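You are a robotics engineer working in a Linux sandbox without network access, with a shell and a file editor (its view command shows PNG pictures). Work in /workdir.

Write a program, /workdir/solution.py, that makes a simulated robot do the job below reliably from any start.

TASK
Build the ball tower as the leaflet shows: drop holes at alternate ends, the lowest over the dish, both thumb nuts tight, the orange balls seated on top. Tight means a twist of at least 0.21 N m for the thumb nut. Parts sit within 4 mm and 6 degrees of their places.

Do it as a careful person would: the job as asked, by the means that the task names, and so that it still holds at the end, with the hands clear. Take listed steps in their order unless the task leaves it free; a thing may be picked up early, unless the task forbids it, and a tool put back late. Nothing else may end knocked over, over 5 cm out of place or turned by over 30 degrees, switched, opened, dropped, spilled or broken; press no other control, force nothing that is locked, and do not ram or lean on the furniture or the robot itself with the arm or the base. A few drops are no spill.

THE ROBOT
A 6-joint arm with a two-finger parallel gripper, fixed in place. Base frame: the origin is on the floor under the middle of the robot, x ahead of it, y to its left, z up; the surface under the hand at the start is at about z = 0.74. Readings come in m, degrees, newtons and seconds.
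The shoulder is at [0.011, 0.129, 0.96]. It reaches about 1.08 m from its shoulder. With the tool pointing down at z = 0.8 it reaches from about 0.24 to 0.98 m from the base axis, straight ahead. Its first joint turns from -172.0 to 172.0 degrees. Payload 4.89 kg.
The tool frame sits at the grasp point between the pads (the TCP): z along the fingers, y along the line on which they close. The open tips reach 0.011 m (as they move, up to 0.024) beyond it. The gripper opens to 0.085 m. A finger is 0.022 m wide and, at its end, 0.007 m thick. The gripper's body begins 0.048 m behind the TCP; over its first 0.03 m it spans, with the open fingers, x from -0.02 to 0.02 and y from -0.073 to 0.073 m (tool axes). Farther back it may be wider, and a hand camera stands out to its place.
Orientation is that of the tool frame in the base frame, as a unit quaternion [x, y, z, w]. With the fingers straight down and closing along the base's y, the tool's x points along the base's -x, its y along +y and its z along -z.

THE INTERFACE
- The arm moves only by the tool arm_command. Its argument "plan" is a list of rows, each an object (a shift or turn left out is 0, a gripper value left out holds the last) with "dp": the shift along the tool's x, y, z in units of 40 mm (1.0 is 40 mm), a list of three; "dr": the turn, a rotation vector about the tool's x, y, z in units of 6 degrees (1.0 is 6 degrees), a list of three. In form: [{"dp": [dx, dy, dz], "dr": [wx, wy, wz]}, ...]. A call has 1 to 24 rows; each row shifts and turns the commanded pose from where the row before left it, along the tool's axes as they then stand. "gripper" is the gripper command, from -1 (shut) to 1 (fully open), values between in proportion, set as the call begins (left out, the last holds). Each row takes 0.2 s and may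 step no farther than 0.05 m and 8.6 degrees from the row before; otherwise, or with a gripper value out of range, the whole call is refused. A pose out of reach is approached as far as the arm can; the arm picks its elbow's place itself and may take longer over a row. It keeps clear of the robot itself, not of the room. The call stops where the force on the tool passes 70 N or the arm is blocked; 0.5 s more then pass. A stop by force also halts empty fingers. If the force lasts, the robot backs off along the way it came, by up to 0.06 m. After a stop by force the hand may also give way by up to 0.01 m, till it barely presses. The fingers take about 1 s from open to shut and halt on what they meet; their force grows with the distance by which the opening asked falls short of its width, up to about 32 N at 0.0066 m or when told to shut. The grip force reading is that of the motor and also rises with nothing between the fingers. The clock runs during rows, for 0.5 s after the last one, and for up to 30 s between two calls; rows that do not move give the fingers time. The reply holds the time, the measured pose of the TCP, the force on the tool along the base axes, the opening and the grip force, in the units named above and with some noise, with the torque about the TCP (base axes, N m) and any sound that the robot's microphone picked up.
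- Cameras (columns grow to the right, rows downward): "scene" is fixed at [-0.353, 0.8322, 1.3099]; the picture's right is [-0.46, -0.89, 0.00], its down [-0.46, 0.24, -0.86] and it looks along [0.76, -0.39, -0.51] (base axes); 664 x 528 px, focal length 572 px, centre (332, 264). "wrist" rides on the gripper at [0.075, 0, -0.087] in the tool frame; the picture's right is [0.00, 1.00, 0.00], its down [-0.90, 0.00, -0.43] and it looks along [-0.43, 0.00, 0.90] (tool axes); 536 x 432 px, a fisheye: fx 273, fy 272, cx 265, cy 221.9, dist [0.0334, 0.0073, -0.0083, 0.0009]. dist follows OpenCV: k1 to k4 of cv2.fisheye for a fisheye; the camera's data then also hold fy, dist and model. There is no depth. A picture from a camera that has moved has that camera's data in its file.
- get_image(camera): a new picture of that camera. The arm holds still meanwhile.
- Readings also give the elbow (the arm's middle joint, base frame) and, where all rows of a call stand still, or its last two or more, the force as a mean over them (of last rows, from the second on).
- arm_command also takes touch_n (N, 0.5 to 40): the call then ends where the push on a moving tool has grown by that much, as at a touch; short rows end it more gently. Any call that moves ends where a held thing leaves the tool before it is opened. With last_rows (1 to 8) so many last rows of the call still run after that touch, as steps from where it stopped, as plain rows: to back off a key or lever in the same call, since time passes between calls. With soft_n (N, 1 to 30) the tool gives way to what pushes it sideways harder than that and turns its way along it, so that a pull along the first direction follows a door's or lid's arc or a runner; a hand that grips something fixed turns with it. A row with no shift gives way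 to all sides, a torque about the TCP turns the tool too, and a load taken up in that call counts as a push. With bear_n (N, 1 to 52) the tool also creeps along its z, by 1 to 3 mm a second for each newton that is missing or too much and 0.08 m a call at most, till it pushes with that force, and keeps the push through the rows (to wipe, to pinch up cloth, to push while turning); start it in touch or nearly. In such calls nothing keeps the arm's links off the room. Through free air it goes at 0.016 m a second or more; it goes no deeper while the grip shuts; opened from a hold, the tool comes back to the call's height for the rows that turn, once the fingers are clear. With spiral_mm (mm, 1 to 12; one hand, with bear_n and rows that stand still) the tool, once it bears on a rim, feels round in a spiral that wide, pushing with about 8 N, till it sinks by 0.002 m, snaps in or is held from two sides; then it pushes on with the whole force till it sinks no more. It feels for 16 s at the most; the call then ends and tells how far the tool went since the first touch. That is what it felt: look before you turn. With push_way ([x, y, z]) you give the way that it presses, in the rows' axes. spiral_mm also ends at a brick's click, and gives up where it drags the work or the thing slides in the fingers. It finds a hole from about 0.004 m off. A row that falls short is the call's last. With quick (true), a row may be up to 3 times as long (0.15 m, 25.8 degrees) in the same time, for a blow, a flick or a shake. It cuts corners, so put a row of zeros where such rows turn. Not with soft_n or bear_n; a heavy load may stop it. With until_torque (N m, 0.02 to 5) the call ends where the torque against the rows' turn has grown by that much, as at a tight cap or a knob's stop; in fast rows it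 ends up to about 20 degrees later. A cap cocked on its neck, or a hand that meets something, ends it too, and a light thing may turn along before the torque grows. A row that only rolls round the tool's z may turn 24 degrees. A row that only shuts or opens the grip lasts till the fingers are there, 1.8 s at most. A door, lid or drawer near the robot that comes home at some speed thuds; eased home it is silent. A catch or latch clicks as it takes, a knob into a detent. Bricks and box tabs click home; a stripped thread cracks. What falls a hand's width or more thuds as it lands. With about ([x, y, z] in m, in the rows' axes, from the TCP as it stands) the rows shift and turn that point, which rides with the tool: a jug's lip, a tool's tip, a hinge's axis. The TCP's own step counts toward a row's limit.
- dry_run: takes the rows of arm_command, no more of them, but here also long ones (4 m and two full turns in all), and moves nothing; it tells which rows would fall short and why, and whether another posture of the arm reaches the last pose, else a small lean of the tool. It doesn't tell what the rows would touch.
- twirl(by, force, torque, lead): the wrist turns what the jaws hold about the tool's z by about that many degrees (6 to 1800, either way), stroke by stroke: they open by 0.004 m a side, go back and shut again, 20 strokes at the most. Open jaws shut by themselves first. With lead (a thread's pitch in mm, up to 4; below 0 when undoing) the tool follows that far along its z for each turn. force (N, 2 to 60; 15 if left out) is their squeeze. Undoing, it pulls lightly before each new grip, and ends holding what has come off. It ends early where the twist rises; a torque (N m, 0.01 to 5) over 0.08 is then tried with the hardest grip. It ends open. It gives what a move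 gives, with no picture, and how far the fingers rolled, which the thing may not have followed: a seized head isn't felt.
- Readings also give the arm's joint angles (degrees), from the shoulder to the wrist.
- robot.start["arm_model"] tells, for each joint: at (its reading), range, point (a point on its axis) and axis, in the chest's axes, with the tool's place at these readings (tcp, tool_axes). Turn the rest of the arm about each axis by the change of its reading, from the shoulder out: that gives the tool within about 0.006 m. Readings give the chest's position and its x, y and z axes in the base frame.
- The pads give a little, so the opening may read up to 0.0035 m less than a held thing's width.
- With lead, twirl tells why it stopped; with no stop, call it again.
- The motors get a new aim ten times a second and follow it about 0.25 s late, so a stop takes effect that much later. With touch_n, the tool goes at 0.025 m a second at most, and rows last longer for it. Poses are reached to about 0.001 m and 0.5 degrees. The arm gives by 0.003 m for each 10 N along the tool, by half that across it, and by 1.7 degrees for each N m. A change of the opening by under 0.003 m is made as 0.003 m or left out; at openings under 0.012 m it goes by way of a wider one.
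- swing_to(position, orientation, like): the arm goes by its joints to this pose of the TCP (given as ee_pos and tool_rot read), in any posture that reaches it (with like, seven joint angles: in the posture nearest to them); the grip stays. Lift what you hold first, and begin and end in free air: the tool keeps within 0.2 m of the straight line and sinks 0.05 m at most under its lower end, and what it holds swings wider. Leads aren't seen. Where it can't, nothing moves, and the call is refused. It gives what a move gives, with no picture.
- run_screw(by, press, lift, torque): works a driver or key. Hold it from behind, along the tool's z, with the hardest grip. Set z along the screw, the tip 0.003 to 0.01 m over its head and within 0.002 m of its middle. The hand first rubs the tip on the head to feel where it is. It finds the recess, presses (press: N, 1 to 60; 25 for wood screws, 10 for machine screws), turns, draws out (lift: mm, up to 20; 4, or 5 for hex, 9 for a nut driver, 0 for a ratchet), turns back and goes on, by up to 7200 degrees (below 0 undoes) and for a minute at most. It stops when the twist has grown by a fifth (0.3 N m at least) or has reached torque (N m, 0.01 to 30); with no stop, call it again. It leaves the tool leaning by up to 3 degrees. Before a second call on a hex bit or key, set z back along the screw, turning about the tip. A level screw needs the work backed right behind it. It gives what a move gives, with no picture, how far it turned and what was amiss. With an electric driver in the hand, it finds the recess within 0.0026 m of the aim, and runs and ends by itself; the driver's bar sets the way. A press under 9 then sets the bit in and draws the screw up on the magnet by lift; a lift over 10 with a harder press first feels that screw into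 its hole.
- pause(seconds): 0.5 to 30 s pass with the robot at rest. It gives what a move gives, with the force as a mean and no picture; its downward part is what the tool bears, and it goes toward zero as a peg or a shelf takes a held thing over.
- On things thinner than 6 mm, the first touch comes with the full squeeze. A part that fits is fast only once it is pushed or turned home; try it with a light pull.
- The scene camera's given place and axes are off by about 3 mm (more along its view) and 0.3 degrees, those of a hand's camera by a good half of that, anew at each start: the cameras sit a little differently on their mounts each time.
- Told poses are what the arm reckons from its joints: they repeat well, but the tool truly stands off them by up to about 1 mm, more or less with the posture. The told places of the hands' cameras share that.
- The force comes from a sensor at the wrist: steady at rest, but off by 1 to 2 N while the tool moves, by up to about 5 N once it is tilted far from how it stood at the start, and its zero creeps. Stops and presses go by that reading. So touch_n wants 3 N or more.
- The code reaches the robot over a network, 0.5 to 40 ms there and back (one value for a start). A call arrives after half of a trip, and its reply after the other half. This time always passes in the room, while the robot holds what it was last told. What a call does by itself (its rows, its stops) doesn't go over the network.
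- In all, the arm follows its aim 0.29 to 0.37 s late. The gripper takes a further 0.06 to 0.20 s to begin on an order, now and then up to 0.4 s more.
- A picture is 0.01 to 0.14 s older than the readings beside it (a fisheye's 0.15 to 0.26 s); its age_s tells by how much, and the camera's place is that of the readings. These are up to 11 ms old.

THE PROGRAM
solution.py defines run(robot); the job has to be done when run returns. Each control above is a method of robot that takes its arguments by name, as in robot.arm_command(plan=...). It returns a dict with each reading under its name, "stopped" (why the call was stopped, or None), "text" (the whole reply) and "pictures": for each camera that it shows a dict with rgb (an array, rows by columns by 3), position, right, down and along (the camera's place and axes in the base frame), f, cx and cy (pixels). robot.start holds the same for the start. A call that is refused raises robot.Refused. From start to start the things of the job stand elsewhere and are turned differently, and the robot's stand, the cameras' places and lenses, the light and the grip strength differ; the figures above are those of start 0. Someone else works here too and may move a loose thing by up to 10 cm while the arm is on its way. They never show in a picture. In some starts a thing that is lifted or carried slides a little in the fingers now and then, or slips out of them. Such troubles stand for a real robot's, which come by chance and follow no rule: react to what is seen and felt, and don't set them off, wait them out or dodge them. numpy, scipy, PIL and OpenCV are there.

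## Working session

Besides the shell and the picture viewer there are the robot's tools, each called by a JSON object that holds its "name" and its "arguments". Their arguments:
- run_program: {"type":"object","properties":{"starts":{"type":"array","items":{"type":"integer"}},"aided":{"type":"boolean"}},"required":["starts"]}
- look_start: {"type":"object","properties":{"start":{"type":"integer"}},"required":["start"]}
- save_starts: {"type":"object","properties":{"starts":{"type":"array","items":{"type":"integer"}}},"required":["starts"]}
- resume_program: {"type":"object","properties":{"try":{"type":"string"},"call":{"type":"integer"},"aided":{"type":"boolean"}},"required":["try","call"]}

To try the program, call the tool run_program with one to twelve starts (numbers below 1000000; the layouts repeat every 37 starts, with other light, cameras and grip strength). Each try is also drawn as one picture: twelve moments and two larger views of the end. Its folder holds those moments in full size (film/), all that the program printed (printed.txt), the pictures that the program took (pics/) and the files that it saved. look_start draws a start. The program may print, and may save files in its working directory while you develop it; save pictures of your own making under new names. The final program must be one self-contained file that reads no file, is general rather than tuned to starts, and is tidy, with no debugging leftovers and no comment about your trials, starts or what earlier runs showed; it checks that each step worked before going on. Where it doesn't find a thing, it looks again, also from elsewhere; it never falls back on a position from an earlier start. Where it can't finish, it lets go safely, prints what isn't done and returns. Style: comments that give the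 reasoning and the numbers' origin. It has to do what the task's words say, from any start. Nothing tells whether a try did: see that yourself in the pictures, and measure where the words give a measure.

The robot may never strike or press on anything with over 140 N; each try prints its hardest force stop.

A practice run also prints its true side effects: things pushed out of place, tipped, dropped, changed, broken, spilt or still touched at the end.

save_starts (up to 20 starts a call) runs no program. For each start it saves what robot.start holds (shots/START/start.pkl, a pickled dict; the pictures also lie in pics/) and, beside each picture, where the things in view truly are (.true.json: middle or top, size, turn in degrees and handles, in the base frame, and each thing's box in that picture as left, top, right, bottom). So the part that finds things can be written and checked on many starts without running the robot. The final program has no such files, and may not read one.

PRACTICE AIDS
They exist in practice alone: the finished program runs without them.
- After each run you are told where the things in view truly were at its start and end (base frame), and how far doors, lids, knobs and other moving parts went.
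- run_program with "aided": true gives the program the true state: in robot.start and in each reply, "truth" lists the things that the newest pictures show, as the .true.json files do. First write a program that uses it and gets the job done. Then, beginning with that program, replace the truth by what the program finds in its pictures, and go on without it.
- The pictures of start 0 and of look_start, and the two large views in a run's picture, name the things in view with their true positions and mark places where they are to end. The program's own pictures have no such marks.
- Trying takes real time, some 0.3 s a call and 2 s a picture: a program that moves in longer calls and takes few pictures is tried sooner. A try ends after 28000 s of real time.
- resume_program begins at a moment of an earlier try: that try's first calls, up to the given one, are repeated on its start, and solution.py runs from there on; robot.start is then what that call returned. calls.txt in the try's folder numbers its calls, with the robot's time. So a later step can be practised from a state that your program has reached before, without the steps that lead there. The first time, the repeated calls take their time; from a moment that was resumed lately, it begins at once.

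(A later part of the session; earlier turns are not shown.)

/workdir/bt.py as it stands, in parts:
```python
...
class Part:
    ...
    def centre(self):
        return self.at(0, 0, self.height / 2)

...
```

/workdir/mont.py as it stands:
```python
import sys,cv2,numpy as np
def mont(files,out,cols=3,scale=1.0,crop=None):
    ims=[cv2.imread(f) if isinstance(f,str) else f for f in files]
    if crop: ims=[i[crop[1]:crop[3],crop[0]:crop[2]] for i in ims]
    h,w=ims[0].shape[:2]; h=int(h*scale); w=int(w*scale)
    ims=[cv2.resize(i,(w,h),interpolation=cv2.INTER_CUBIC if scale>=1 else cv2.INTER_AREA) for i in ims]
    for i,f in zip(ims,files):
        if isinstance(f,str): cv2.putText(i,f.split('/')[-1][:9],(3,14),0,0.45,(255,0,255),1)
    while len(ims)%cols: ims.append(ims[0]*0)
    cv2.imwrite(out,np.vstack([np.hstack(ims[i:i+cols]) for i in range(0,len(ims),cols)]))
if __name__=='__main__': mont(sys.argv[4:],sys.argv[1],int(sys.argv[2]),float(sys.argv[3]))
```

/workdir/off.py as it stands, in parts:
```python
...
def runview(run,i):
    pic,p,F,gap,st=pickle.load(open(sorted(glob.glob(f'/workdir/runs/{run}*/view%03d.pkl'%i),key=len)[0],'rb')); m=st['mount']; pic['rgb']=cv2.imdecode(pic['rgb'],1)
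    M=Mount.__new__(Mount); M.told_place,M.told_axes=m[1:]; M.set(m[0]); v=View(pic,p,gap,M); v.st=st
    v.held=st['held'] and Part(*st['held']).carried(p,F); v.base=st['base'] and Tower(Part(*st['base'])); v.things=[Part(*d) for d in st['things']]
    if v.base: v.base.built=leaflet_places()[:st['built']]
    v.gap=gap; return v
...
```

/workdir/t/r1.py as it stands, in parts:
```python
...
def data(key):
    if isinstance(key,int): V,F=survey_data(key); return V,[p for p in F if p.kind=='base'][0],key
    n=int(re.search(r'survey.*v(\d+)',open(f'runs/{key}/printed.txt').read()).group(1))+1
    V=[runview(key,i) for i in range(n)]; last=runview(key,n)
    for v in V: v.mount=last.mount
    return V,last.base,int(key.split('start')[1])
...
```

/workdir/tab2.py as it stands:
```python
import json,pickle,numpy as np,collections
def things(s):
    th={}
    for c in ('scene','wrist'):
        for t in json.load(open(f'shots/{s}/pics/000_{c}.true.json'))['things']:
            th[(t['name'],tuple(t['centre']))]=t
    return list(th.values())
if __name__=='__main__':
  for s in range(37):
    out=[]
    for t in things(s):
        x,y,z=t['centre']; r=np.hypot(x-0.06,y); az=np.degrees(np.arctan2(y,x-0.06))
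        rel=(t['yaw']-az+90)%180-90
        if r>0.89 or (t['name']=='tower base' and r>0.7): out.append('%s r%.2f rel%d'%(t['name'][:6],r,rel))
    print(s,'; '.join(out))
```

```bash
cd /workdir && cat src/d_find.py; ls runs/053_start82 | head -30; ls runs/053_start82/film
```

```text
# --------------------------------------------------------------------------------------
# Finding things in a set of pictures
# --------------------------------------------------------------------------------------

def floor_under(points, supports):
    """The height that a thing over these points rests at: the table's, or the top of a flat support."""
    floor = np.full(points.shape[:-1], TABLE)
    for support in supports:
        over = np.all(np.abs((points - support.origin) @ support.frame)[..., :2] < np.array(BOXES[support.kind][:2]) / 2, -1)
        floor = np.maximum(floor, over * (support.origin[2] + support.height))
    return floor


class TopView:
    """Pictures blended into a map of what is at one height over table and supports: colours, and edges' directions."""

    def __init__(self, views, height, cell=0.0015, supports=()):
        self.height, self.cell, self.supports = height, cell, supports
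        # Each picture serves for a square about the place that it is aimed at.
        aims = np.array([view.eye + (view.eye[2] - height) * view.axes[:, 2] * [0.7, 0.7, 0] for view in views])
        spans = np.array([[min(0.36, 1.5 * (view.eye[2] - height))] for view in views])
        self.corner = np.min(aims - spans, 0)[:2]
        size = self.index(np.max(aims + spans, 0)) + 2
        self.colour, self.edges = np.zeros((*size, 3), np.float32), np.zeros(size, np.complex64)
        self.weight = np.full(size, 1e-9, np.float32)
        for view, first, last in zip(views, self.index(aims - spans), self.index(aims + spans)):
            window = np.s_[first[0]:last[0], first[1]:last[1]]
            points = self.place(np.moveaxis(np.mgrid[window], 0, -1))
            pixels = view.project(points)
            colour = view.colours(pixels)
            # Steep sights count most: they show the least of the things' sides.
            slant = np.sum((points - view.eye)[..., :2] ** 2, -1) / (view.eye[2] - height) ** 2
            weight = cv2.blur(cv2.erode(np.float32(view.shows(pixels)), np.ones((13, 13))), (9, 9))
            weight *= np.exp(-slant / 0.15 - 4 * view.glare[view.index(pixels)])
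            level = np.log(cv2.GaussianBlur(colour, (0, 0), 0.7) + 20)
            # Squaring the gradient makes an edge the same whichever side is the brighter.
            square = np.mean((np.gradient(level, axis=0) + 1j * np.gradient(level, axis=1)) ** 2, 2)
            steep = np.sqrt(np.abs(square)) + 1e-9
            self.edges[window] += weight * square / steep ** 2 * np.clip((steep - 0.012) / 0.035, 0, 1)
            self.colour[window] += weight[..., None] * colour
            self.weight[window] += weight
        self.edges /= self.weight
        self.colour /= self.weight[..., None]

    def index(self, points):
        return np.int32((points[..., :2] - self.corner) / self.cell + 0.5)

    def place(self, index):
        points = np.insert(self.corner + index * self.cell, 2, self.height, axis=-1)
        points[..., 2] += floor_under(points, self.supports) - TABLE
        return points

    def search(self, pieces, yaws, count):
        """The best places (point, yaw, score) for a shape whose pieces all have to lie on edges."""
        reach = max(np.hypot(rows[:, 0], rows[:, 1]).max() for rows in pieces)
        shrink = 3 if reach > 0.05 else 1
        field = ndimage.gaussian_filter(self.edges, 0.6 * shrink)[::shrink, ::shrink]
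        (height, width), cell = field.shape, self.cell * shrink
        margin = int(reach / cell) + 2
        real, imaginary = np.pad(field.real, margin), np.pad(field.imag, margin)
        best, best_yaw = np.zeros(field.shape, np.float32), np.zeros(field.shape)
        for yaw in yaws:
            score, spin = 1.0, turn([0, 0, yaw]).T
            for rows in pieces:
                total = np.zeros(field.shape, np.float32)
                for (i, j, _), (x, y, _) in zip(np.int32(rows[:, :3] @ spin / cell + margin + 0.5), rows[:, 3:6] @ spin):
                    window = np.s_[i:i + height, j:j + width]
                    total += cv2.addWeighted(real[window], y * y - x * x, imaginary[window], -2 * x * y, 0)
                score = score * np.maximum(total / len(rows), 0.02)
            best_yaw[score > best] = yaw
            best = np.maximum(best, score)
        best **= 1 / len(pieces)
        peaks = np.argwhere((best == ndimage.maximum_filter(best, 9)) & (best > 0.1))
        peaks = peaks[np.argsort(-best[tuple(peaks.T)])[:count]]
        return [(self.place(peak * shrink), best_yaw[tuple(peak)], best[tuple(peak)]) for peak in peaks]

    def table_colour(self):
        """Most of what is plain and right under the camera is table."""
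        return np.median(self.colour[(self.weight > 0.3 * self.weight.max()) & (np.abs(self.edges) < 0.05)], 0)


def box_pieces(size):
    x, y = size[0] / 2, size[1] / 2
    return [segment([-x, y, 0], [x, y, 0], 14), segment([-x, -y, 0], [x, -y, 0], 14),
            np.vstack([segment([end, -y, 0], [end, y, 0], 4) for end in (-x, x)])]


def ring_pieces(radius):
    return [arc(0 * UP, radius, 8, EDGE, middle, 120) for middle in (0, 120, 240)]


def steepest(views, point, count=3):
    """The views that show a point best: from nearly above, and without glare."""
    showing = [view for view in views if view.shows(view.project(point))]
    return sorted(showing, key=lambda view: 0.3 * view.glare[view.index(view.project(point))] - unit(view.eye - point)[2])[:count]


def colours_at(part, places, views):
    pixels = [view.project(part.at(places)) for view in views]
    return [colour for view, own in zip(views, pixels) for colour in view.colours(own[None])[0][view.shows(own)]]


def tint(part, places, views, white):
    """Hue (degrees), saturation and brightness, against the table's, of places on a part."""
    colour = np.median(colours_at(part, places, views) or [white], 0) / white
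    return cv2.cvtColor(np.float32(colour)[None, None], cv2.COLOR_RGB2HSV)[0, 0]


def spot(x, z, radius):
    return arc([x, 0, z], radius, 12)[:, :3]


def fit_streak(part, views):
    """Fits a lying spacer. It mirrors the grey table, so it shows only by the gleam along its back."""
    groups = [segment([x, 0, 0], [x + 0.008, 0, 0], 4) for x in (-0.012, -0.004, 0.004)]
    groups += [segment([-0.012, y, 0], [0.012, y, 0], 4) for y in (-0.009, 0.009)]
    groups += [segment([x, -0.003, 0], [x, 0.003, 0], 4) for x in (-0.015, 0.015)]
    groups += [arc(0 * UP, 0.023, 4, EDGE, middle, 60) for middle in range(0, 360, 60)]
    places = np.vstack(groups)
    centre, yaw = part.centre, bearing(part.frame[:, 2])
    for step, turn_step in ((0.002, 6), (0.0007, 2)):
        poses = np.array(list(itertools.product(range(-3, 4), repeat=3))) * [step, step, turn_step] + [*centre[:2], yaw]
        points = (np.insert(poses[:, :2], 2, centre[2] + 0.007, axis=1)[:, None]
                  + places[:, :1] * heading(poses[:, 2:]) + places[:, 1:2] * heading(poses[:, 2:] + 90))
        # In the blue channel the wooden tray, too, is darker than the gleam.
        level = np.log(np.stack([view.colours(view.project(points))[..., 2] for view in views]) + 10)
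        level = level.reshape(len(views), len(poses), -1, 4).mean(-1)
        contrast = level[..., :3].min(-1) - level[..., 3:].max(-1)
        best = np.argmax((contrast + 2 * (level[..., :3].mean(-1) - level[..., 3:7].mean(-1))).mean(0))
        centre[:2], yaw = poses[best, :2], poses[best, 2]
    result = resting("spacer", centre, yaw, 90, part.floor)
    result.match = np.mean(np.clip(contrast[:, best] / 0.25, -1, 1))
    return result


def refit(part, views):
    """The part as these views show it, if it lies within a few pixels of where it was thought to."""
    if part.rolled:
        return fit_streak(part, views)
    return fit(part, views, reaches=(16, 12, 8, 6, 4, 2.5) if part.kind == "leaflet" else (8, 5, 3, 2, 1.5, 1.5))


def fit_propped(part, views):
    """Fits a part that may have come to lie partly on others. That is less likely, so it counts for less."""
    if part.kind in BOXES:
        lifts = [(0.015, 0, 0), (0.009, 0, 4), (0.009, 0, -4), (0.019, 0, 9), (0.019, 0, -9), (0.009, 18, 0), (0.009, -18, 0)]
    else:
        lifts = [(rise, 0, 0) for rise in (0.008, 0.015, 0.024)]
        lifts += [(rise, *slope * heading(way)[:2]) for rise, slope in ((0.006, 20), (0.009, 35)) for way in range(0, 360, 90)]
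    axes = turn([0, 0, part.yaw]).T
    freedom = block_diag(np.diag([0.02, 0.02, 0.006]), np.diag([6.0, 6.0, 10.0]) @ axes)
    best = max((fit(part.moved(np.append(rise * UP, np.array([roll, pitch, 0]) @ axes)), views, freedom, (8, 5, 3, 2, 1.5, 1.5))
                for rise, roll, pitch in lifts), key=lambda part: part.match)
    best.match = (best.match - 0.1) * (best.floor > TABLE - 0.004)
    return best


def best_first(parts):
    return sorted(parts, key=lambda part: -part.match)


def looks_right(part, views, white):
    """Whether the colours, too, are those of this kind. Names a ramp after its hue."""
    if part.kind == "ramp":
        hue, saturation, _ = tint(part, spot(0.093, part.height / 2, 0.004), views, white)
        part.name = min(RAMPS, key=lambda name: abs(wrap(hue - RAMPS[name])))
        return saturation > 0.12
    if part.kind == "ball":
        hue, saturation, _ = tint(part, spot(0, part.height / 2, 0.004), views, white)
        return 10 < hue < 42 and saturation > 0.15 + tint(part, spot(0, 0, 0.016), views, white)[1]
    if part.kind == "leaflet":
        # Its print tells it from the wall behind the table.
        colours = colours_at(part, arc([0, 0.12, 0], 0.1, 100)[:, :3] @ turn([LEAFLET_SLOPE, 0, 0]).T, views)
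        return part.match > 0.62 and len(colours) > 30 and np.mean(np.abs(np.diff(colours, axis=0)) / white) > 0.035
    if part.rolled:
        return tint(part, segment(0 * UP, part.height * UP, 12)[:, :3], views, white)[1] < 0.25
    if part.kind == "nut" and part.lying:
        hue, saturation, _ = tint(part, spot(0, part.band[2], 0.01), views, white)
        return 25 < hue < 75 and saturation > 0.2
    if part.kind in ("spacer", "nut"):
        bore, face = (tint(part, spot(0, part.height, radius), views, white) for radius in (0.001, 0.0068))
        return bore[2] < 0.75 * face[2] and (part.kind == "nut" or face[1] < 0.25)
    if part.kind in ("dish", "funnel"):
        return tint(part, spot(0, part.height, 0.02), views, white)[1] < 0.25
    # Pale wood burns out to white in strong light, so it goes by its outline alone.
    return part.match > 0.55 or part.lying


def guesses(kind, tilt, low, high, count):
    """Rough poses for a kind at this tilt, from the top views at the low things' level and at the high ones'.
    Each is a list of the poses that look alike from above."""
    if kind == "leaflet":
        foot = [segment([x, 0, 0], [x + 0.14, 0, 0], 8) for x in (-0.21, -0.07, 0.07)]
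        return [[Part(kind, [*point[:2], TABLE] + along * heading(yaw), turn([0, 0, yaw + 180 * (heading(yaw + 90) @ point < 0)]))
                 for along in (0, 0.022, -0.022)] for point, yaw, _ in low.search(foot, np.arange(0, 180, 2), 14)]
    if kind == "spacer" and tilt:
        return [[resting(kind, point, yaw, 90)] for point, yaw, _ in low.search(box_pieces((0.023, 0.009)), np.arange(0, 180, 15), 120)]
    model = resting(kind, 0 * UP, 0, tilt, 0)
    width, thickness, _ = model.band
    across, tall = np.abs(model.frame[1:, 1:]) @ [width, thickness] if kind in BOXES else (width, thickness)
    top = high if model.waist[2] + tall / 2 > 0.02 else low
    if kind in BOXES:
        # A groove or a shadow may have been taken for a side, so the guess is also tried a little beside.
        return [[resting(kind, point + aside * heading(yaw + 90), yaw + flip, tilt) for flip in (0, 180) for aside in (0, 0.007, -0.007)]
                for point, yaw, _ in top.search(box_pieces((BOXES[kind][0], across)), np.arange(0, 180, 3), count + 6)]
    if tilt % 180:
        rows = placed(model.outline((UP - model.origin) @ model.frame), model.origin, model.frame)
        pieces, yaws = [third[::3] for third in np.array_split(rows[np.argsort(bearing(rows.T))], 3)], np.arange(0, 360, 20)
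    else:
        pieces, yaws = ring_pieces(width / 2) + (ring_pieces(0.0044) if kind in ("spacer", "nut") else []), [0]
    places = top.search(pieces, yaws, 2 * count + 14)
    if kind == "spacer":
        # On a tray that glares, only the bore shows from above.
        places += top.search(ring_pieces(0.0044), yaws, 60)
    return [[resting(kind, point, yaw, tilt)] for point, yaw, _ in places]


def find(wanted, views, known, agreeing=3, supports=(), fallen=False):
    """Finds up to so many things of each kind, apart from the known ones, best first.

    A find has to match in that many views at once, which rules out the leaflet's drawings.
    Round things are looked for on the table, on the parts' tray and on the supports.
    Fallen things may lie in any way; such finds are less sure, and want a closer look.
    """
    low, high = (TopView(views, TABLE + height, supports=supports) for height in (0.012, 0.025))
    white, found = low.table_colour(), []

    def taken(part):
        return any(other.solid().distance(part.centre) < 0.004 or part.kind == "ramp" and other.name == part.name
                   for other in known + found if other.kind != "board")

    def set_down(part):
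        if part.kind in ROUND:
            trays = [other for other in known + found if other.kind == "board"]
            rise = floor_under(part.centre, [*supports, *trays]) - TABLE
            # A ball lies in one of the tray's holes.
            part.origin[2] += rise - 0.0022 * (part.kind == "ball" and rise > 0)
        return part

    def seen_in(part):
        return steepest(views, part.centre, 6 if part.kind == "leaflet" else agreeing)

    for kind in sorted(wanted, key=["leaflet", "base", "board", "ramp", "bar", "funnel", "dish", "nut", "ball", "spacer"].index):
        missing = wanted[kind]
        # A lying spacer's match is of another sort, so the standing ones are taken first.
        for tilts in [(0,), (90,)] if kind == "spacer" else [TILTS[kind] if fallen else (0,)]:
            places = [list(map(set_down, poses)) for tilt in tilts if missing for poses in guesses(kind, tilt, low, high, missing)]
            fitted = best_first(best_first(refit(pose, seen_in(pose)) for pose in poses)[0]
                                for poses in places if seen_in(poses[0]) and not taken(poses[0]))
            if fallen and kind in BOXES:
                fitted = best_first(fitted + [fit_propped(part, seen_in(part)) for part in fitted[:4] if part.match < 0.65])
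            for part in fitted:
                if missing and part.match > (0.35 if fallen else 0.52) and looks_right(part, seen_in(part), white) and not taken(part):
                    found.append(part)
                    missing -= 1
    return found


def find_tower(tower, views):
    """The tower as these pictures show it: where it was, else wherever the long sides of its top level show."""
    def fitted(guess, reaches=(8, 5, 3, 2, 1.5, 1.5)):
        return fit(guess, steepest(views, guess.centre, 4), reaches=reaches)

    if fitted(tower).match > 0.55:
        return fitted(tower)
    sides = box_pieces(BOXES["ramp" if tower.stack > tower.height else "base"])[:2]
    # Spacers and nuts hide the level's ends, so many places along it are tried.
    rough = [fitted(tower.moved(np.array([*(point - tower.origin + along * heading(yaw) + aside * heading(yaw + 90))[:2],
                                          0, 0, 0, wrap(2 * (yaw - tower.yaw)) / 2])), (8, 4, 2))
             for point, yaw, _ in TopView(views, TABLE + tower.stack).search(sides, np.arange(0, 180, 2), 5)
             for along in np.linspace(-0.05, 0.05, 9) for aside in (0, 0.006, -0.006)]
    return best_first(map(fitted, [tower] + best_first(rough)[:5]))[0]


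def identify(guess, views):
    """Tries all the ways in which a fallen part may lie on close-ups of it, and gives the best."""
    if guess.kind == "ball":
        return fit(guess, views, 0.02 * np.eye(3, 6), (14, 10, 7, 4, 2.5, 1.5, 1.5))
    floor = TABLE if guess.kind in BOXES else guess.floor
    poses = [resting(guess.kind, guess.waist, guess.yaw + yaw, tilt, floor, guess.name) for tilt in TILTS[guess.kind]
             for yaw in ((0, 180) if guess.kind in BOXES else range(0, 360, 45) if tilt % 180 else (0,))]
    fitted = best_first(fit(pose, views, reaches=(14, 10, 7, 4, 2.5, 1.5, 1.5)) for pose in [guess] + poses)
    # On top of another part, one that is the right way up may match worse than the others do at first.
    return best_first(fitted + [fit_propped(part, views) for part in fitted[:4] + poses[:1 + (guess.kind in BOXES)]])[0]
calls.txt
film
film.png
map.pkl
pics
printed.txt
solution.py
view000.pkl
view001.pkl
view002.pkl
view003.pkl
view004.pkl
view005.pkl
view006.pkl
view007.pkl
view008.pkl
view009.pkl
view010.pkl
view011.pkl
view012.pkl
view013.pkl
view014.pkl
view015.pkl
view016.pkl
view017.pkl
view018.pkl
view019.pkl
view020.pkl
view021.pkl
view022.pkl
00_0s.png
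01_46s.png
02_102s.png
03_169s.png
04_270s.png
05_376s.png
06_583s.png
07_764s.png
08_943s.png
09_1166s.png
10_1408s.png
11_1664s.png
```

View /workdir/runs/053_start82/film.png

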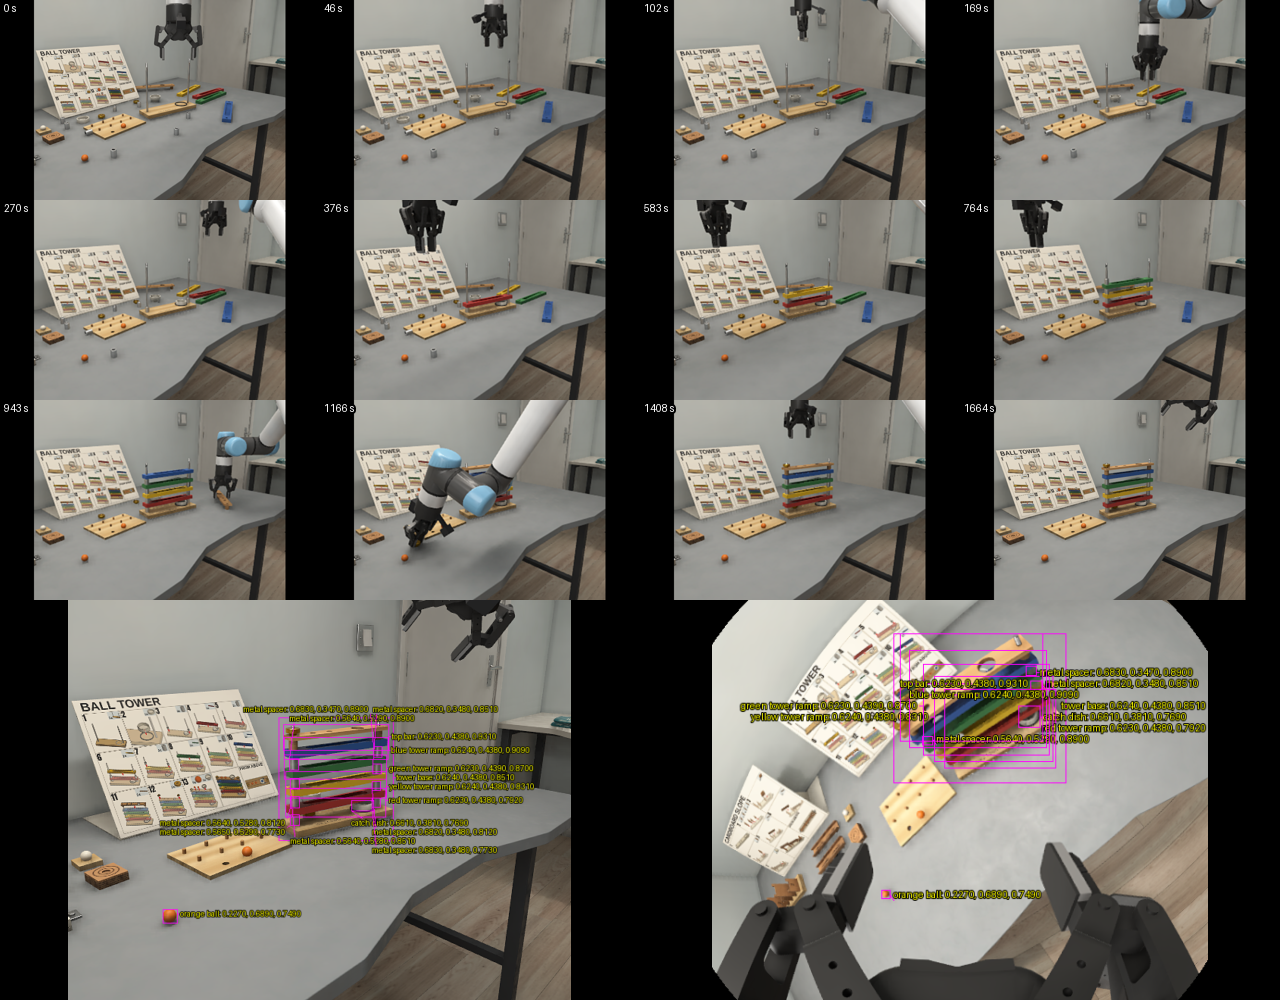

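```bash
cd /workdir && grep -n "" runs/053_start82/printed.txt | tail -45 | cut -c1-420; cat off.py | head -80; cat t/q1.py
```

```text
56: SEATED green 0.76/0.5  | t717 c326 v73
57:take spacer 0 [-12.   0.] 0.69 [-1.46 -0.05] gap 17.1 33.7 held 0.52 [-0.16  0.47 -0.72] [-0.17 -0.06  0.04] low 197 153 held 0.61 [-0.    0.01  0.01] [-0.08 -0.02  0.02] sight 0.8 [-0.25  0.5 ] 0.73 settle 0 [-0.14 -0.01] 0.0 
58:   down 27.71 [0.2  0.11 0.26] True 
59:   down -3.39 [0.2  0.01 0.27] True 
60: SEATED spacer 0.51/1.5  | t757 c345 v77
61:take spacer 90 [45.  0.] 1.0 [0.7 0. ] gap 16.5 33.1 held 0.53 [-1.19  0.37  0.52] [-0.03  0.09 -0.04] low 110 0 put 0.27 | t790 c358 v79
62:take spacer 0 [0. 0.] 0.54 [-0.72  0.14] gap 16.5 33.4 held 0.73 [-0.58  0.68  0.  ] [ 0.04 -0.01 -0.  ] low 474 120 held 0.75 [-0.    0.02  0.07] [-0.13 -0.11  0.  ] sight 0.81 [0.24 0.27] 0.64 settle 0 [-0.1  0.3] -0.0 
63:   down 27.9 [0.28 0.11 0.22] True 
64:   down -3.3 [-0.18  0.08  0.3 ] True 
65: SEATED spacer 0.39/1.0  | t833 c378 v83
66:take blue 0 [0. 0.] 0.86 [-0.    0.63] gap 33.9 36.9 held 0.76 [0.34 0.66 0.1 ] [-0.05  0.42  0.03] low 157 174 held 0.75 [ 0.   -0.12 -0.32] [ 0.02 -0.47  0.11] held 0.76 [0.01 0.18 0.  ] [-0.12  0.04 -0.18] sight 0.72 [ 0.64 -0.04] 0.63 settle 4 [-0.2  -0.25] 0.1 
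67:   down 44.31 [-0.11 -0.12  0.06] True 
68:   down 0.81 [-0.23 -0.2   0.18] True 
69: SEATED blue 0.77/0.7  | t889 c405 v88
70:take bar 0 [18. 27.] 0.91 [ 0.49 -0.01] gap 3.3 36.6 held 0.75 [ 0.6   7.81 -4.42] [-25.68  -2.    -9.36] put 0.29 | t926 c418 v90
71:take bar 0 [0. 0.] 0.83 [-0.71 -0.41] gap 36.0 34.5 held 0.59 [-0.24  0.57 -0.64] [-0.07  0.07 -0.04] low 231 221 held 0.59 [0.05 0.03 0.02] [-0.09  0.21 -0.09] held 0.6 [-0.02  0.17  0.15] [ 0.01  0.29 -0.02] sight 0.8 [0.06 0.05] 0.72 settle 3 [-0.13 -0.27] 0.06 
72:   down 29.56 [-0.05  0.41 -0.02] True 
73:   down -0.74 [-0.05 -0.31  2.87] True 
74: SEATED bar 0.67/0.6  | t986 c446 v95
75:take nut 0 [0. 0.] 0.72 [-0.1   0.09] gap 27.6 39.9 held 0.66 [-0.29  0.79  0.  ] [0.39 0.17 0.  ] [heard: thud] LOST at [0.67 0.53 1.06] Trying again, since the nut is not in the fingers.
76:MISHAP | t1007 c456 v97
77:tower (0.576869580137695, array([-0.72, -0.18,  0.  ])) missing nut 1 [(array([304.01, 930.77, 754.  ]), 90, 0.49, 0), (array([349.11, 951.19, 754.  ]), 90, 0.48, 0), (array([314.46, 907.81, 747.  ]), 180, 0.48, 0)] | t1032 c470 v103
78:inspect nut [304.01 930.77 754.  ] 90 0.49 4 -> (array([303.55, 931.16, 754.  ]), 90, 0.32) | t1056 c480 v107
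79:inspect nut [349.11 951.19 754.  ] 90 0.48 4 -> (array([351.16, 952.08, 750.15]), 42, 0.27) | t1091 c492 v111
80:inspect nut [314.46 907.81 747.  ] 180 0.48 4 -> (array([316.84, 906.48, 750.15]), 42, 0.23) | t1126 c504 v115
81:missing nut 1 [(array([304.01, 930.77, 754.  ]), 90, 0.49, 0), (array([349.11, 951.19, 754.  ]), 90, 0.48, 0), (array([314.46, 907.81, 747.  ]), 180, 0.48, 0)] | t1126 c504 v115
82:0.17/0.6 0.13/1.1 0.15/1.1 0.11/1.6 on rod 0.17 946.0 | t1126 c504 v115
83:take nut 0 [-26.   0.] 0.77 [0.16 0.7 ] gap 27.6 33.1 held 0.52 [-0.01  0.62 -0.09] [-0.12  0.27  0.05] low 242 0 put 0.21 | t1167 c518 v117
84:take nut 0 [0. 0.] 0.6 [0.37 0.39] gap 27.6 40.0 held 0.68 [-0.66  0.6   0.  ] [0.   0.19 0.  ] low 200 126 held 0.64 [ 0.01 -0.02  0.12] [-0.18  0.17  0.  ] sight 0.8 [-0.38  0.28] 0.46 settle 0 [ 0.13 -0.12] -0.0 
85:   down -0.43 [0.8  0.61 0.81] False 
86:  twirl 1050.0 2.92 None 
87:  twirl 900.0 -0.08 None 
88:  twirl 225.0 -0.58 the twist at the wrist rose to the torque asked for 
89: SEATED nut 0.51/0.9  | t1378 c542 v121
90:missing nut 1 [(array([ 101.12, 1105.64,  754.  ]), 90, 0.44, 0), (array([353.62, 956.27, 750.15]), 42, 0.43, 0), (array([249.  , 983.54, 754.  ]), 90, 0.4, 0)] | t1413 c568 v134
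91:inspect nut [ 101.12 1105.64  754.  ] 90 0.44 4 -> (array([ 106.07, 1109.2 ,  754.  ]), 90, 0.2) | t1443 c579 v138
92:inspect nut [249.   983.54 754.  ] 90 0.4 4 -> (array([249.85, 978.66, 754.  ]), 90, 0.25) | t1476 c590 v142
93:missing nut 1 [(array([ 101.12, 1105.64,  754.  ]), 90, 0.44, 0), (array([353.62, 956.27, 750.15]), 42, 0.43, 0), (array([249.  , 983.54, 754.  ]), 90, 0.4, 0)] | t1476 c590 v142
94:missing nut 1 [(array([ 103.09, 1107.01,  754.  ]), 90, 0.45, 0), (array([247.89, 983.88, 754.  ]), 90, 0.44, 0), (array([258.75, 960.85, 747.  ]), 0, 0.44, 0)] | t1559 c646 v169
95:inspect nut [258.75 960.85 747.  ] 0 0.44 4 -> (array([257.93, 964.69, 754.  ]), 90, 0.28) | t1594 c657 v173
96:missing nut 1 [(array([611.6 , 500.45, 769.  ]), 0, 0.57, 330), (array([ 103.09, 1107.01,  754.  ]), 90, 0.45, 0), (array([247.89, 983.88, 754.  ]), 90, 0.44, 0)] | t1594 c657 v173
97:inspect nut [611.6  500.45 769.  ] 0 0.57 4 -> (array([612.28, 498.29, 779.49]), 56, 0.14) | t1652 c674 v177
98:FAILED no nut is to be seen | t1652 c674 v177
99:                                                                                                                                                                                                                                                                                                                                                                                                                                 
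100:FAILED no nut is to be seen cpu 117
import pickle,glob
from bt import *
from tab2 import things
from mont import mont
np.set_printoptions(precision=2,suppress=True,linewidth=200)
KIND={'tow':'base','cat':'dish','met':'spacer','red':'ramp','yel':'ramp','gre':'ramp','blu':'ramp','top':'bar','ora':'ball'}
def truth_parts(s):
    out=[]
    for t in things(s%37):
        k=KIND[t['name'][:3]]; c=np.array(t['centre'])
        if t['tilt']>45: continue
        z=TABLE if t['foot_top_z'][0]<0.743 else t['foot_top_z'][0]
        out.append(Part(k,[c[0],c[1],z],turn([0,0,t['yaw']]),t['name'].split()[0] if k=='ramp' else k))
    return out
def loadviews(s,run='008'):
    log,t=pickle.load(open(f'runs/{run}_start{s}/log.pkl','rb')); mount=Mount(); V=[]
    for tag,pic,p,F,gap in log:
        v=View(pic,p,gap,mount); v.tag=tag; V.append(v)
    return V,mount,t
def draw(view,parts,k=3,box=None,mask=False):
    im=view.data['rgb'][:,:,::-1].copy()
    if mask: im[view.free==0]=im[view.free==0]//2+np.array([90,0,60],np.uint8)
    im=cv2.resize(im,None,fx=k,fy=k,interpolation=cv2.INTER_CUBIC)
    for p in parts:
        rows=p.outline((view.eye-p.origin)@p.frame)
        for u in view.project(p.at(rows[:,:3])): cv2.circle(im,tuple(np.int32((u+.5)*k*8-4)),8,(255,255,0),-1,cv2.LINE_AA,3)
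    if box is not None:
        c=(view.project(np.array(box[0]))+.5)*k; im=cv2.getRectSubPix(im,(box[1],box[2]),(float(c[0]),float(c[1])))
    return im
def near_views(part,V,maxang=40):
    out=[]
    for v in V:
        d=v.eye-part.origin
        if np.degrees(np.arctan2(np.hypot(*d[:2]),d[2]))<maxang and v.shows(v.project(part.origin)): out.append(v)
    return out
def calviews(s,tags='sb'):
    V,mount,_=loadviews(s); mount.set(pickle.load(open('/tmp/mounts.pkl','rb'))[s])
    return [v for v in V if v.tag in tags]
def fitdims(make,x0,items,scale,reaches=(4,2.5,2,1.5,1.5,1.5,1.5)):
    """make(x)-> outline fn; items: (part, views); parts refit on the table"""
    x=np.array(x0,float); parts=[Part('tmp',p.origin,p.frame) for p,_ in items]; n=len(x)
    for reach in reaches:
        N=np.eye(n+3*len(parts))*.3; R=np.zeros(len(N)); ms=[]
        for i,(p,(_,W)) in enumerate(zip(parts,items)):
            idx=np.r_[:n,n+3*i:n+3*i+3]
            for v in W:
                def px(xx,pp):
                    return v.project(pp.at(make(xx)((v.eye-p.origin)@p.frame)[:,:3]))
                OUTLINES['tmp']=make(x); rows=make(x)((v.eye-p.origin)@p.frame)
                e=find_edges(p,v,reach)
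                if not len(e[0]): continue
                sel=[np.argmin(np.linalg.norm(rows[:,:3]-q,axis=1)) for q in e[0]]
                p0=px(x,p); cols=[px(x+1e-3*scale*d,p) for d in np.eye(n)]+[px(x,p.moved(1e-3*w)) for w in ON_TABLE]
                if any(c.shape!=p0.shape for c in cols): continue
                w=edge_weights(e,reach); J=np.column_stack([np.sum((c-p0)[sel]*e[1],1)/1e-3 for c in cols])*w[:,None]; r=np.sum((p0[sel]-e[2])*e[1],1)*w
                N[np.ix_(idx,idx)]+=J.T@J; R[idx]+=J.T@r
        d=-np.linalg.solve(N,R); x+=d[:n]*scale; parts=[p.moved(d[n+3*i:n+3*i+3]@ON_TABLE) for i,p in enumerate(parts)]
    OUTLINES['tmp']=make(x)
    return x,parts,np.array([match(p,W) for p,(_,W) in zip(parts,items)])
def surveys():
    out={}
    for f in sorted(glob.glob('/workdir/runs/0[14][12]_start*/log.pkl')): out[int(f.split('start')[1].split('/')[0])]=f
    return out
def rawviews(f):
    log,_=pickle.load(open(f,'rb')); mount=Mount(log[0][1],log[0][2],log[0][3]); V=[]
    for tag,pic,p,F,gap in log:
        v=View(pic,p,gap,mount); v.tag=tag; V.append(v)
    return V,mount
def report(s,F):
    T=things(s%37)
    def ok(p):
        t=min(T,key=lambda t:np.hypot(*(p.centre-t['centre'])[:2])); d=np.hypot(*(p.centre-t['centre'])[:2])
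        if d>.005: return '?' if p.kind not in('board','leaflet','funnel','nut') else ''
        if p.kind in BOXES and abs(wrap(p.yaw-t['yaw']))>3 or p.kind=='ramp' and p.name not in t['name'] or p.kind in ROUND and abs(p.centre[2]-t['centre'][2])>.002: return '!'
        return ''
    return ' '.join('%s%s%s%d'%(p.name[:3],'L'*int(p.lying),ok(p),100*p.match) for p in F)
def found(f):
    mount,L=pickle.load(open(f.replace('log.pkl','found.pkl'),'rb')); F=[]
    for k,o,fr,n,m in L: F.append(Part(k,o,fr,n)); F[-1].match=m
    return mount,F
import sys; sys.path.insert(0,'/workdir')
from off import *
# usage: q1.py RUN "[views]" "x,y,z" [k]
run=sys.argv[1]; P=np.array(eval(sys.argv[3])); k=float(sys.argv[4]) if len(sys.argv)>4 else 1.5
ims=[]
for i in eval(sys.argv[2]):
    v=runview(run,i); im=crop(draw(v,[],k),v,P,k,400,400); cv2.putText(im,str(i),(5,20),0,.7,(255,0,255),2); ims.append(im)
mont(ims,'v/a.png',4)
```

```bash
cd /workdir && python3 - <<'E'
import sys; sys.path.insert(0,'/workdir')
from off import *
run='053_start82'
ims=[]
for i in [96,97,98,99,100,101,102,103]:
    try:
        v=runview(run,i)
    except Exception as e:
        print(i,e); continue
    print(i, v.tcp)
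    im=v.data['rgb'][:,:,::-1].copy(); cv2.putText(im,str(i),(5,20),0,.7,(255,0,255),2); ims.append(im)
mont(ims,'v/a.png',3)
print([(p.name,p.centre.round(3)) for p in runview(run,97).things], runview(run,97).base.origin)
E
sed -n 452,460p runs/053_start82/calls.txt | cut -c1-200
```

```text
96 [0.74 0.59 0.83]
97 [0.74 0.59 0.82]
98 [0.64 0.42 1.03]
99 [0.64 0.45 1.03]
100 [0.61 0.46 1.02]
101 [0.71 0.47 1.06]
102 [0.59 0.46 1.06]
103 [0.62 0.57 1.06]
[('leaflet', array([0.68, 0.73, 0.74])), ('leaflet', array([0.25, 1.15, 0.74])), ('board', array([0.47, 0.65, 0.74])), ('funnel', array([0.77, 0.5 , 0.75])), ('nut', array([0.55, 0.71, 0.75])), ('ball', array([0.44, 0.61, 0.76])), ('ball', array([0.23, 0.69, 0.75]))] [0.62 0.44 0.74]
452 1001.3 s arm_command
453 1003.8 s arm_command
454 1003.8 s get_image
455 1006.0 s arm_command
456 1007.1 s arm_command
457 1008.8 s arm_command
458 1010.1 s arm_command
459 1014.2 s arm_command
460 1014.2 s get_image
```

View /workdir/v/a.png

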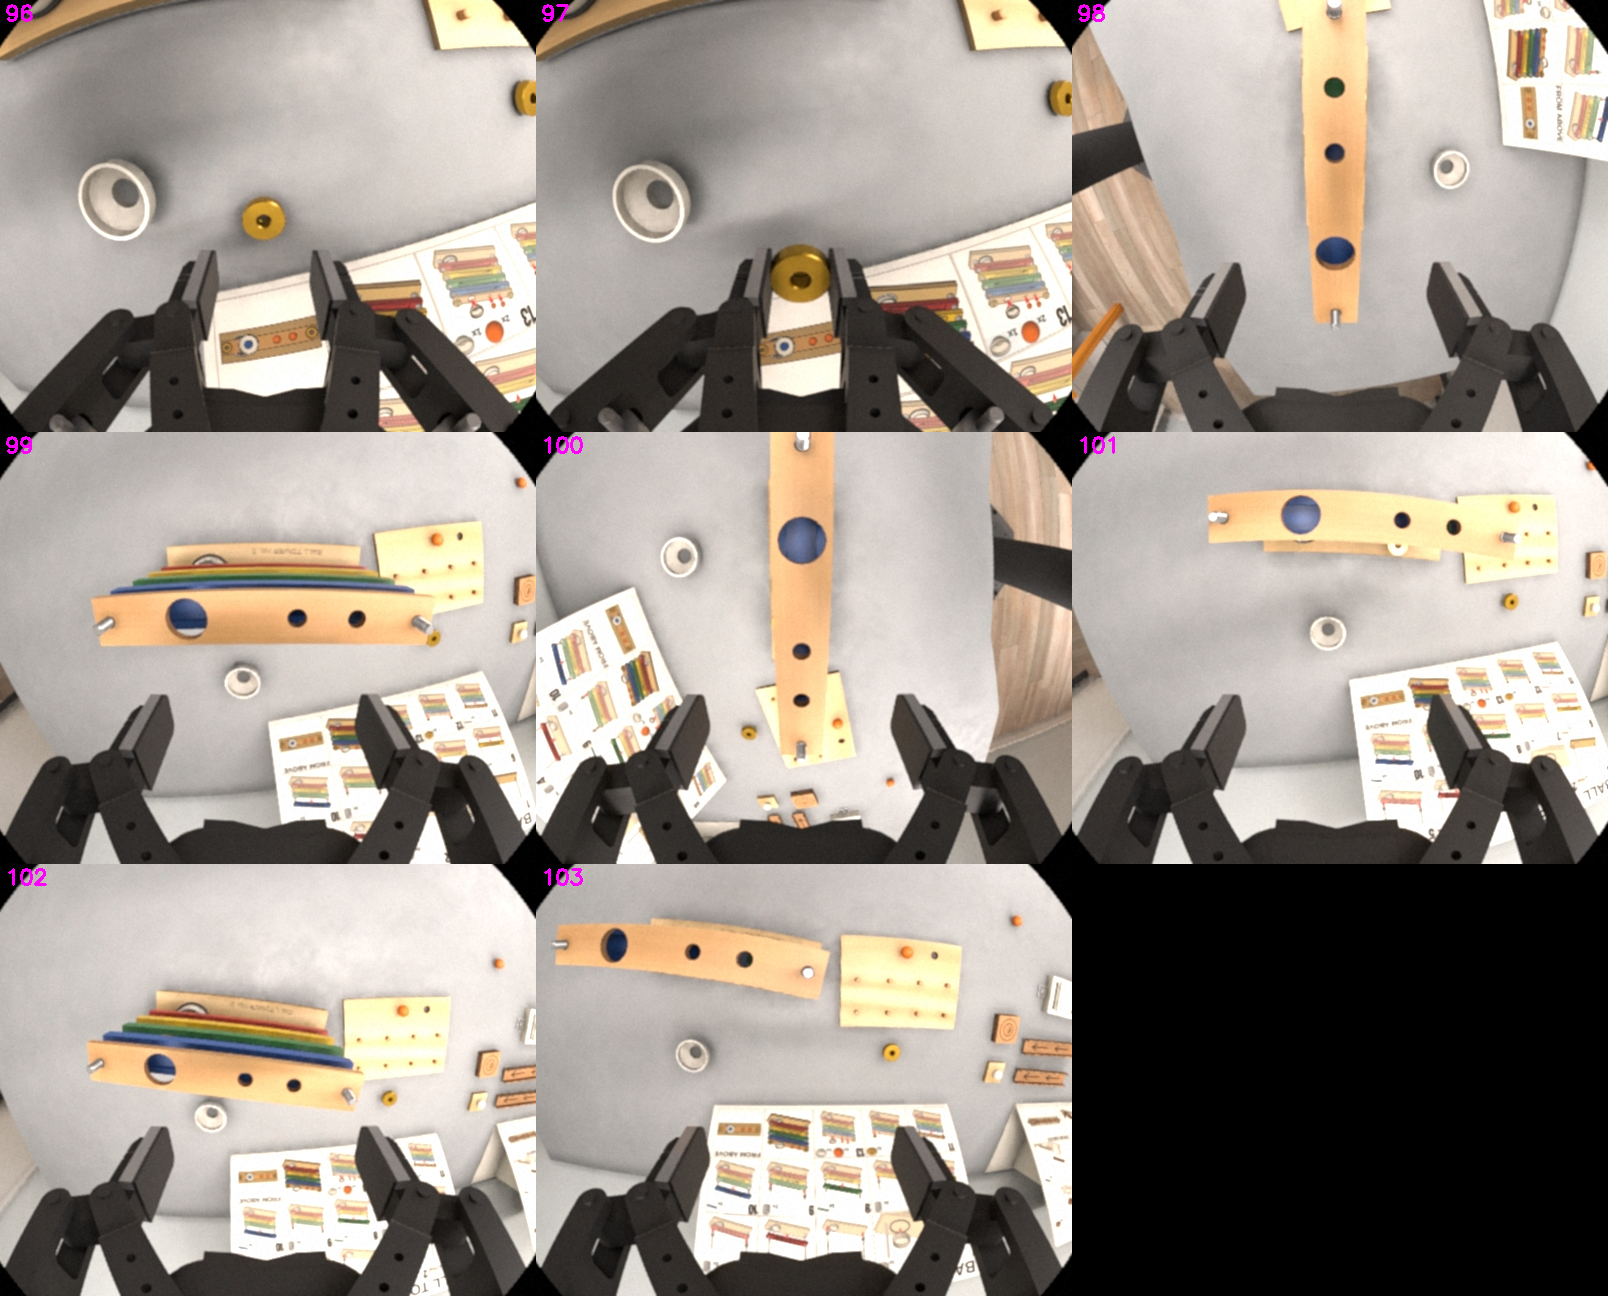

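```bash
cd /workdir && cat t/e15.py; cat runs/055*/printed.txt | cut -c1-260 | head -60; grep -n "class Tower" -A75 src/c_vision.py
```

```text
def run(robot):
    import re
    arm=Arm(robot); kin=arm.kin; out=[]
    az0=kin.polar(arm.p)[1]
    def probe(poses):
        rows=[];p,f=arm.p,arm.frame
        for P,F in poses:
            rows.append({'dp':list(f.T@(P-p)/.04),'dr':list(turn_between(f,F)/6)}); p,f=P,F
        try: r=robot.dry_run(plan=rows)
        except robot.Refused as e: return 'REF '+str(e)[:80]
        return r.get('would fall short')
    for r,z in ((.3,1.06),(.45,1.06),(.6,1.06),(.8,1.06),(.3,.76),(.45,.76),(.6,.76),(.8,.76)):
        for sign in (-1,1):
            base=sign*80
            def pose(a): return kin.at(r,a,z),hand_frame(a+180)
            lead=[(kin.at(.5,a,1.06),hand_frame(a+180)) for a in np.linspace(az0,base,5)]
            res=None
            for A in (np.arange(0,46,3),np.arange(45,100,3)):
                A=base+sign*A; m=probe(lead+([] if abs(A[0])==80 else [pose(base),pose(base+sign*22)])[:2*(abs(A[0])!=80)]+[pose(a) for a in A[:17]])
                if m:
                    k=int(re.search(r'row (\d+)',m).group(1))-6-2*(abs(A[0])!=80) if m[:3]!='REF' else -1
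                    res=(r,z,int(A[k]) if k>=0 else k,re.search(r': ([^;]*)',m).group(1)[-22:] if m[:3]!='REF' else m); break
            out.append(res)
    print(' '*3000); print(out)
                                                                                                                                                                                                                                                                    
[(0.3, 1.06, -86, " meet the robot's body"), (0.3, 1.06, 80, " meet the robot's body"), (0.45, 1.06, -95, " meet the robot's body"), (0.45, 1.06, 116, " meet the robot's body"), (0.6, 1.06, -101, " meet the robot's body"), (0.6, 1.06, 140, " meet the robot's b
                                                                                                                                                                                                                                                                    
[(0.3, 1.06, -86, " meet the robot's body"), (0.3, 1.06, 80, " meet the robot's body"), (0.45, 1.06, -95, " meet the robot's body"), (0.45, 1.06, 116, " meet the robot's body"), (0.6, 1.06, -101, " meet the robot's body"), (0.6, 1.06, 140, " meet the robot's b
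                                                                                                                                                                                                                                                                    
[(0.3, 1.06, -86, " meet the robot's body"), (0.3, 1.06, 80, " meet the robot's body"), (0.45, 1.06, -95, " meet the robot's body"), (0.45, 1.06, 116, " meet the robot's body"), (0.6, 1.06, -101, " meet the robot's body"), (0.6, 1.06, 140, " meet the robot's b
378:class Tower(Part):
379-    """The base with its two rods, and the parts built onto it so far, in its own frame."""
380-
381-    def __init__(self, base):
382-        super().__init__("base", base.origin, base.frame)
383-        self.built, self.rods_only = [], False
384-
385-    @property
386-    def stack(self):
387-        return max([self.height] + [part.origin[2] + part.height for part in self.built if part.kind in BOXES])
388-
389-    def parts(self):
390-        return [part.carried(self.origin, self.frame) for part in self.built]
391-
392-    def outline(self, eye):
393-        """The rods' upper ends, and the base's board and top level as far as the stack leaves them in sight."""
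394-        top, rows = ROD_TOP - TABLE, []
395-        for foot in np.array([[-ROD_X, 0, 0], [ROD_X, 0, 0]]):
396-            rows.append(arc(foot + top * UP, ROD_RADIUS - 0.001, 16))       # inside the tip's chamfer
397-            for side in foot + ROD_RADIUS * heading(bearing(eye - foot) + np.array([88, -88])):
398-                rows.append(segment(side + (top - 0.002) * UP, side + (top - 0.06) * UP, 12))
399-        rows = np.vstack(rows + [base_outline(eye)] * (not self.rods_only))
400-        if self.stack > self.height:
401-            rows = in_sight(rows, eye, [Solid(self.stack / 2 * UP, np.eye(3), [0.122, 0.019, self.stack / 2])])
402-        for level in [part for part in self.built if part.kind in BOXES and not self.rods_only][-1:]:
403-            own = placed(level.outline((eye - level.origin) @ level.frame), level.origin, level.frame)
404-            rows = np.vstack([rows, own[np.hypot(np.abs(own[:, 0]) - ROD_X, own[:, 1]) > 0.014]])
405-        return in_sight(rows, eye, [part.solid() for part in self.built if part.kind in ("nut", "ball", "funnel")])
406-
407-    def solids(self):
408-        half = (ROD_TOP - TABLE) / 2
409-        rods = [Solid(self.at(x, 0, half), self.frame, [0, 0, half], ROD_RADIUS) for x in (-ROD_X, ROD_X)]
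410-        others = [part.solid() for part in self.parts() if part.kind == "dish" or part.centre[2] > TABLE + self.stack]
411-        return rods + others + [self.solid(), self.stack_solid()]
412-
413-    def stack_solid(self):
414-        return Solid(self.at(0, 0, self.stack / 2), self.frame, [0.12, 0.018, self.stack / 2])
415-
416-
417-def find_edges(part, view, reach):
418-    """Looks for the part's outline within reach pixels of where it should be.
419-
420-    Gives, for the samples in view: their places on the part, the edge's normal in the
421-    picture, the pixel where the edge was found, its distance in pixels, and its clarity (0 to 1).
422-    """
423-    rows = part.outline((view.eye - part.origin) @ part.frame)
424-    pixels = view.project(part.at(rows[:, :3]))
425-    along = unit(view.project(part.at(rows[:, :3] + 1e-4 * rows[:, 3:6])) - pixels)
426-    normal = along[:, ::-1] * [-1, 1]
427-    seen = view.shows(pixels + 2 * normal) & view.shows(pixels - 2 * normal)
428-    seen &= np.minimum(*(view.image[view.index(pixels + side * normal)].min(1) for side in (-2, 2))) < 246
429-    rows, pixels, normal = rows[seen], pixels[seen], normal[seen]
430-    if not len(rows):
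431-        return np.zeros((0, 3)), normal, pixels, np.zeros(0), np.zeros(0)
432-    steps = np.arange(-np.ceil(2 * reach) - 5, np.ceil(2 * reach) + 6) / 2
433-    probes = pixels[:, None] + steps[None, :, None] * normal[:, None]
434-    profile = view.colours(probes)
435-    slope = profile[:, 5:-3] - profile[:, 3:-5]
436-    dip = (profile[:, 8:] + profile[:, :-8]).mean(2) / 2 - profile[:, 4:-4].mean(2)
437-    strength = np.choose(np.int32(rows[:, 6:]), [np.sqrt(np.mean(slope ** 2, 2)), slope.mean(2), dip, -dip])
438-    strength = np.maximum(strength, 0) * view.shows(probes[:, 4:-4])
439-    steps = steps[4:-4]
440-    peak = (strength[:, 1:-1] >= strength[:, :-2]) & (strength[:, 1:-1] >= strength[:, 2:])
441-    best = 1 + np.argmax(peak * np.sqrt(strength[:, 1:-1]) * np.exp(-(steps[1:-1] / reach) ** 2), 1)
442-    index = np.arange(len(rows))
443-    before, top, after = (strength[index, best + k] for k in (-1, 0, 1))
444-    offset = steps[best] + np.clip(0.25 * (before - after) / np.minimum(before - 2 * top + after, -1e-6), -0.25, 0.25)
445-    # Grain alone gives slopes of about 2 grey levels a pixel, a plain edge 8 and more.
446-    clarity = np.clip((top - 2) / 6, 0, 1) * peak[index, best - 1]
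447-    return rows[:, :3], normal, pixels + offset[:, None] * normal, offset, clarity
448-
449-
450-def misses(part, view, edges):
451-    places, normal, found = edges[:3]
452-    return np.sum((view.project(part.at(places).reshape(-1, 3)) - found) * normal, 1)
453-
```

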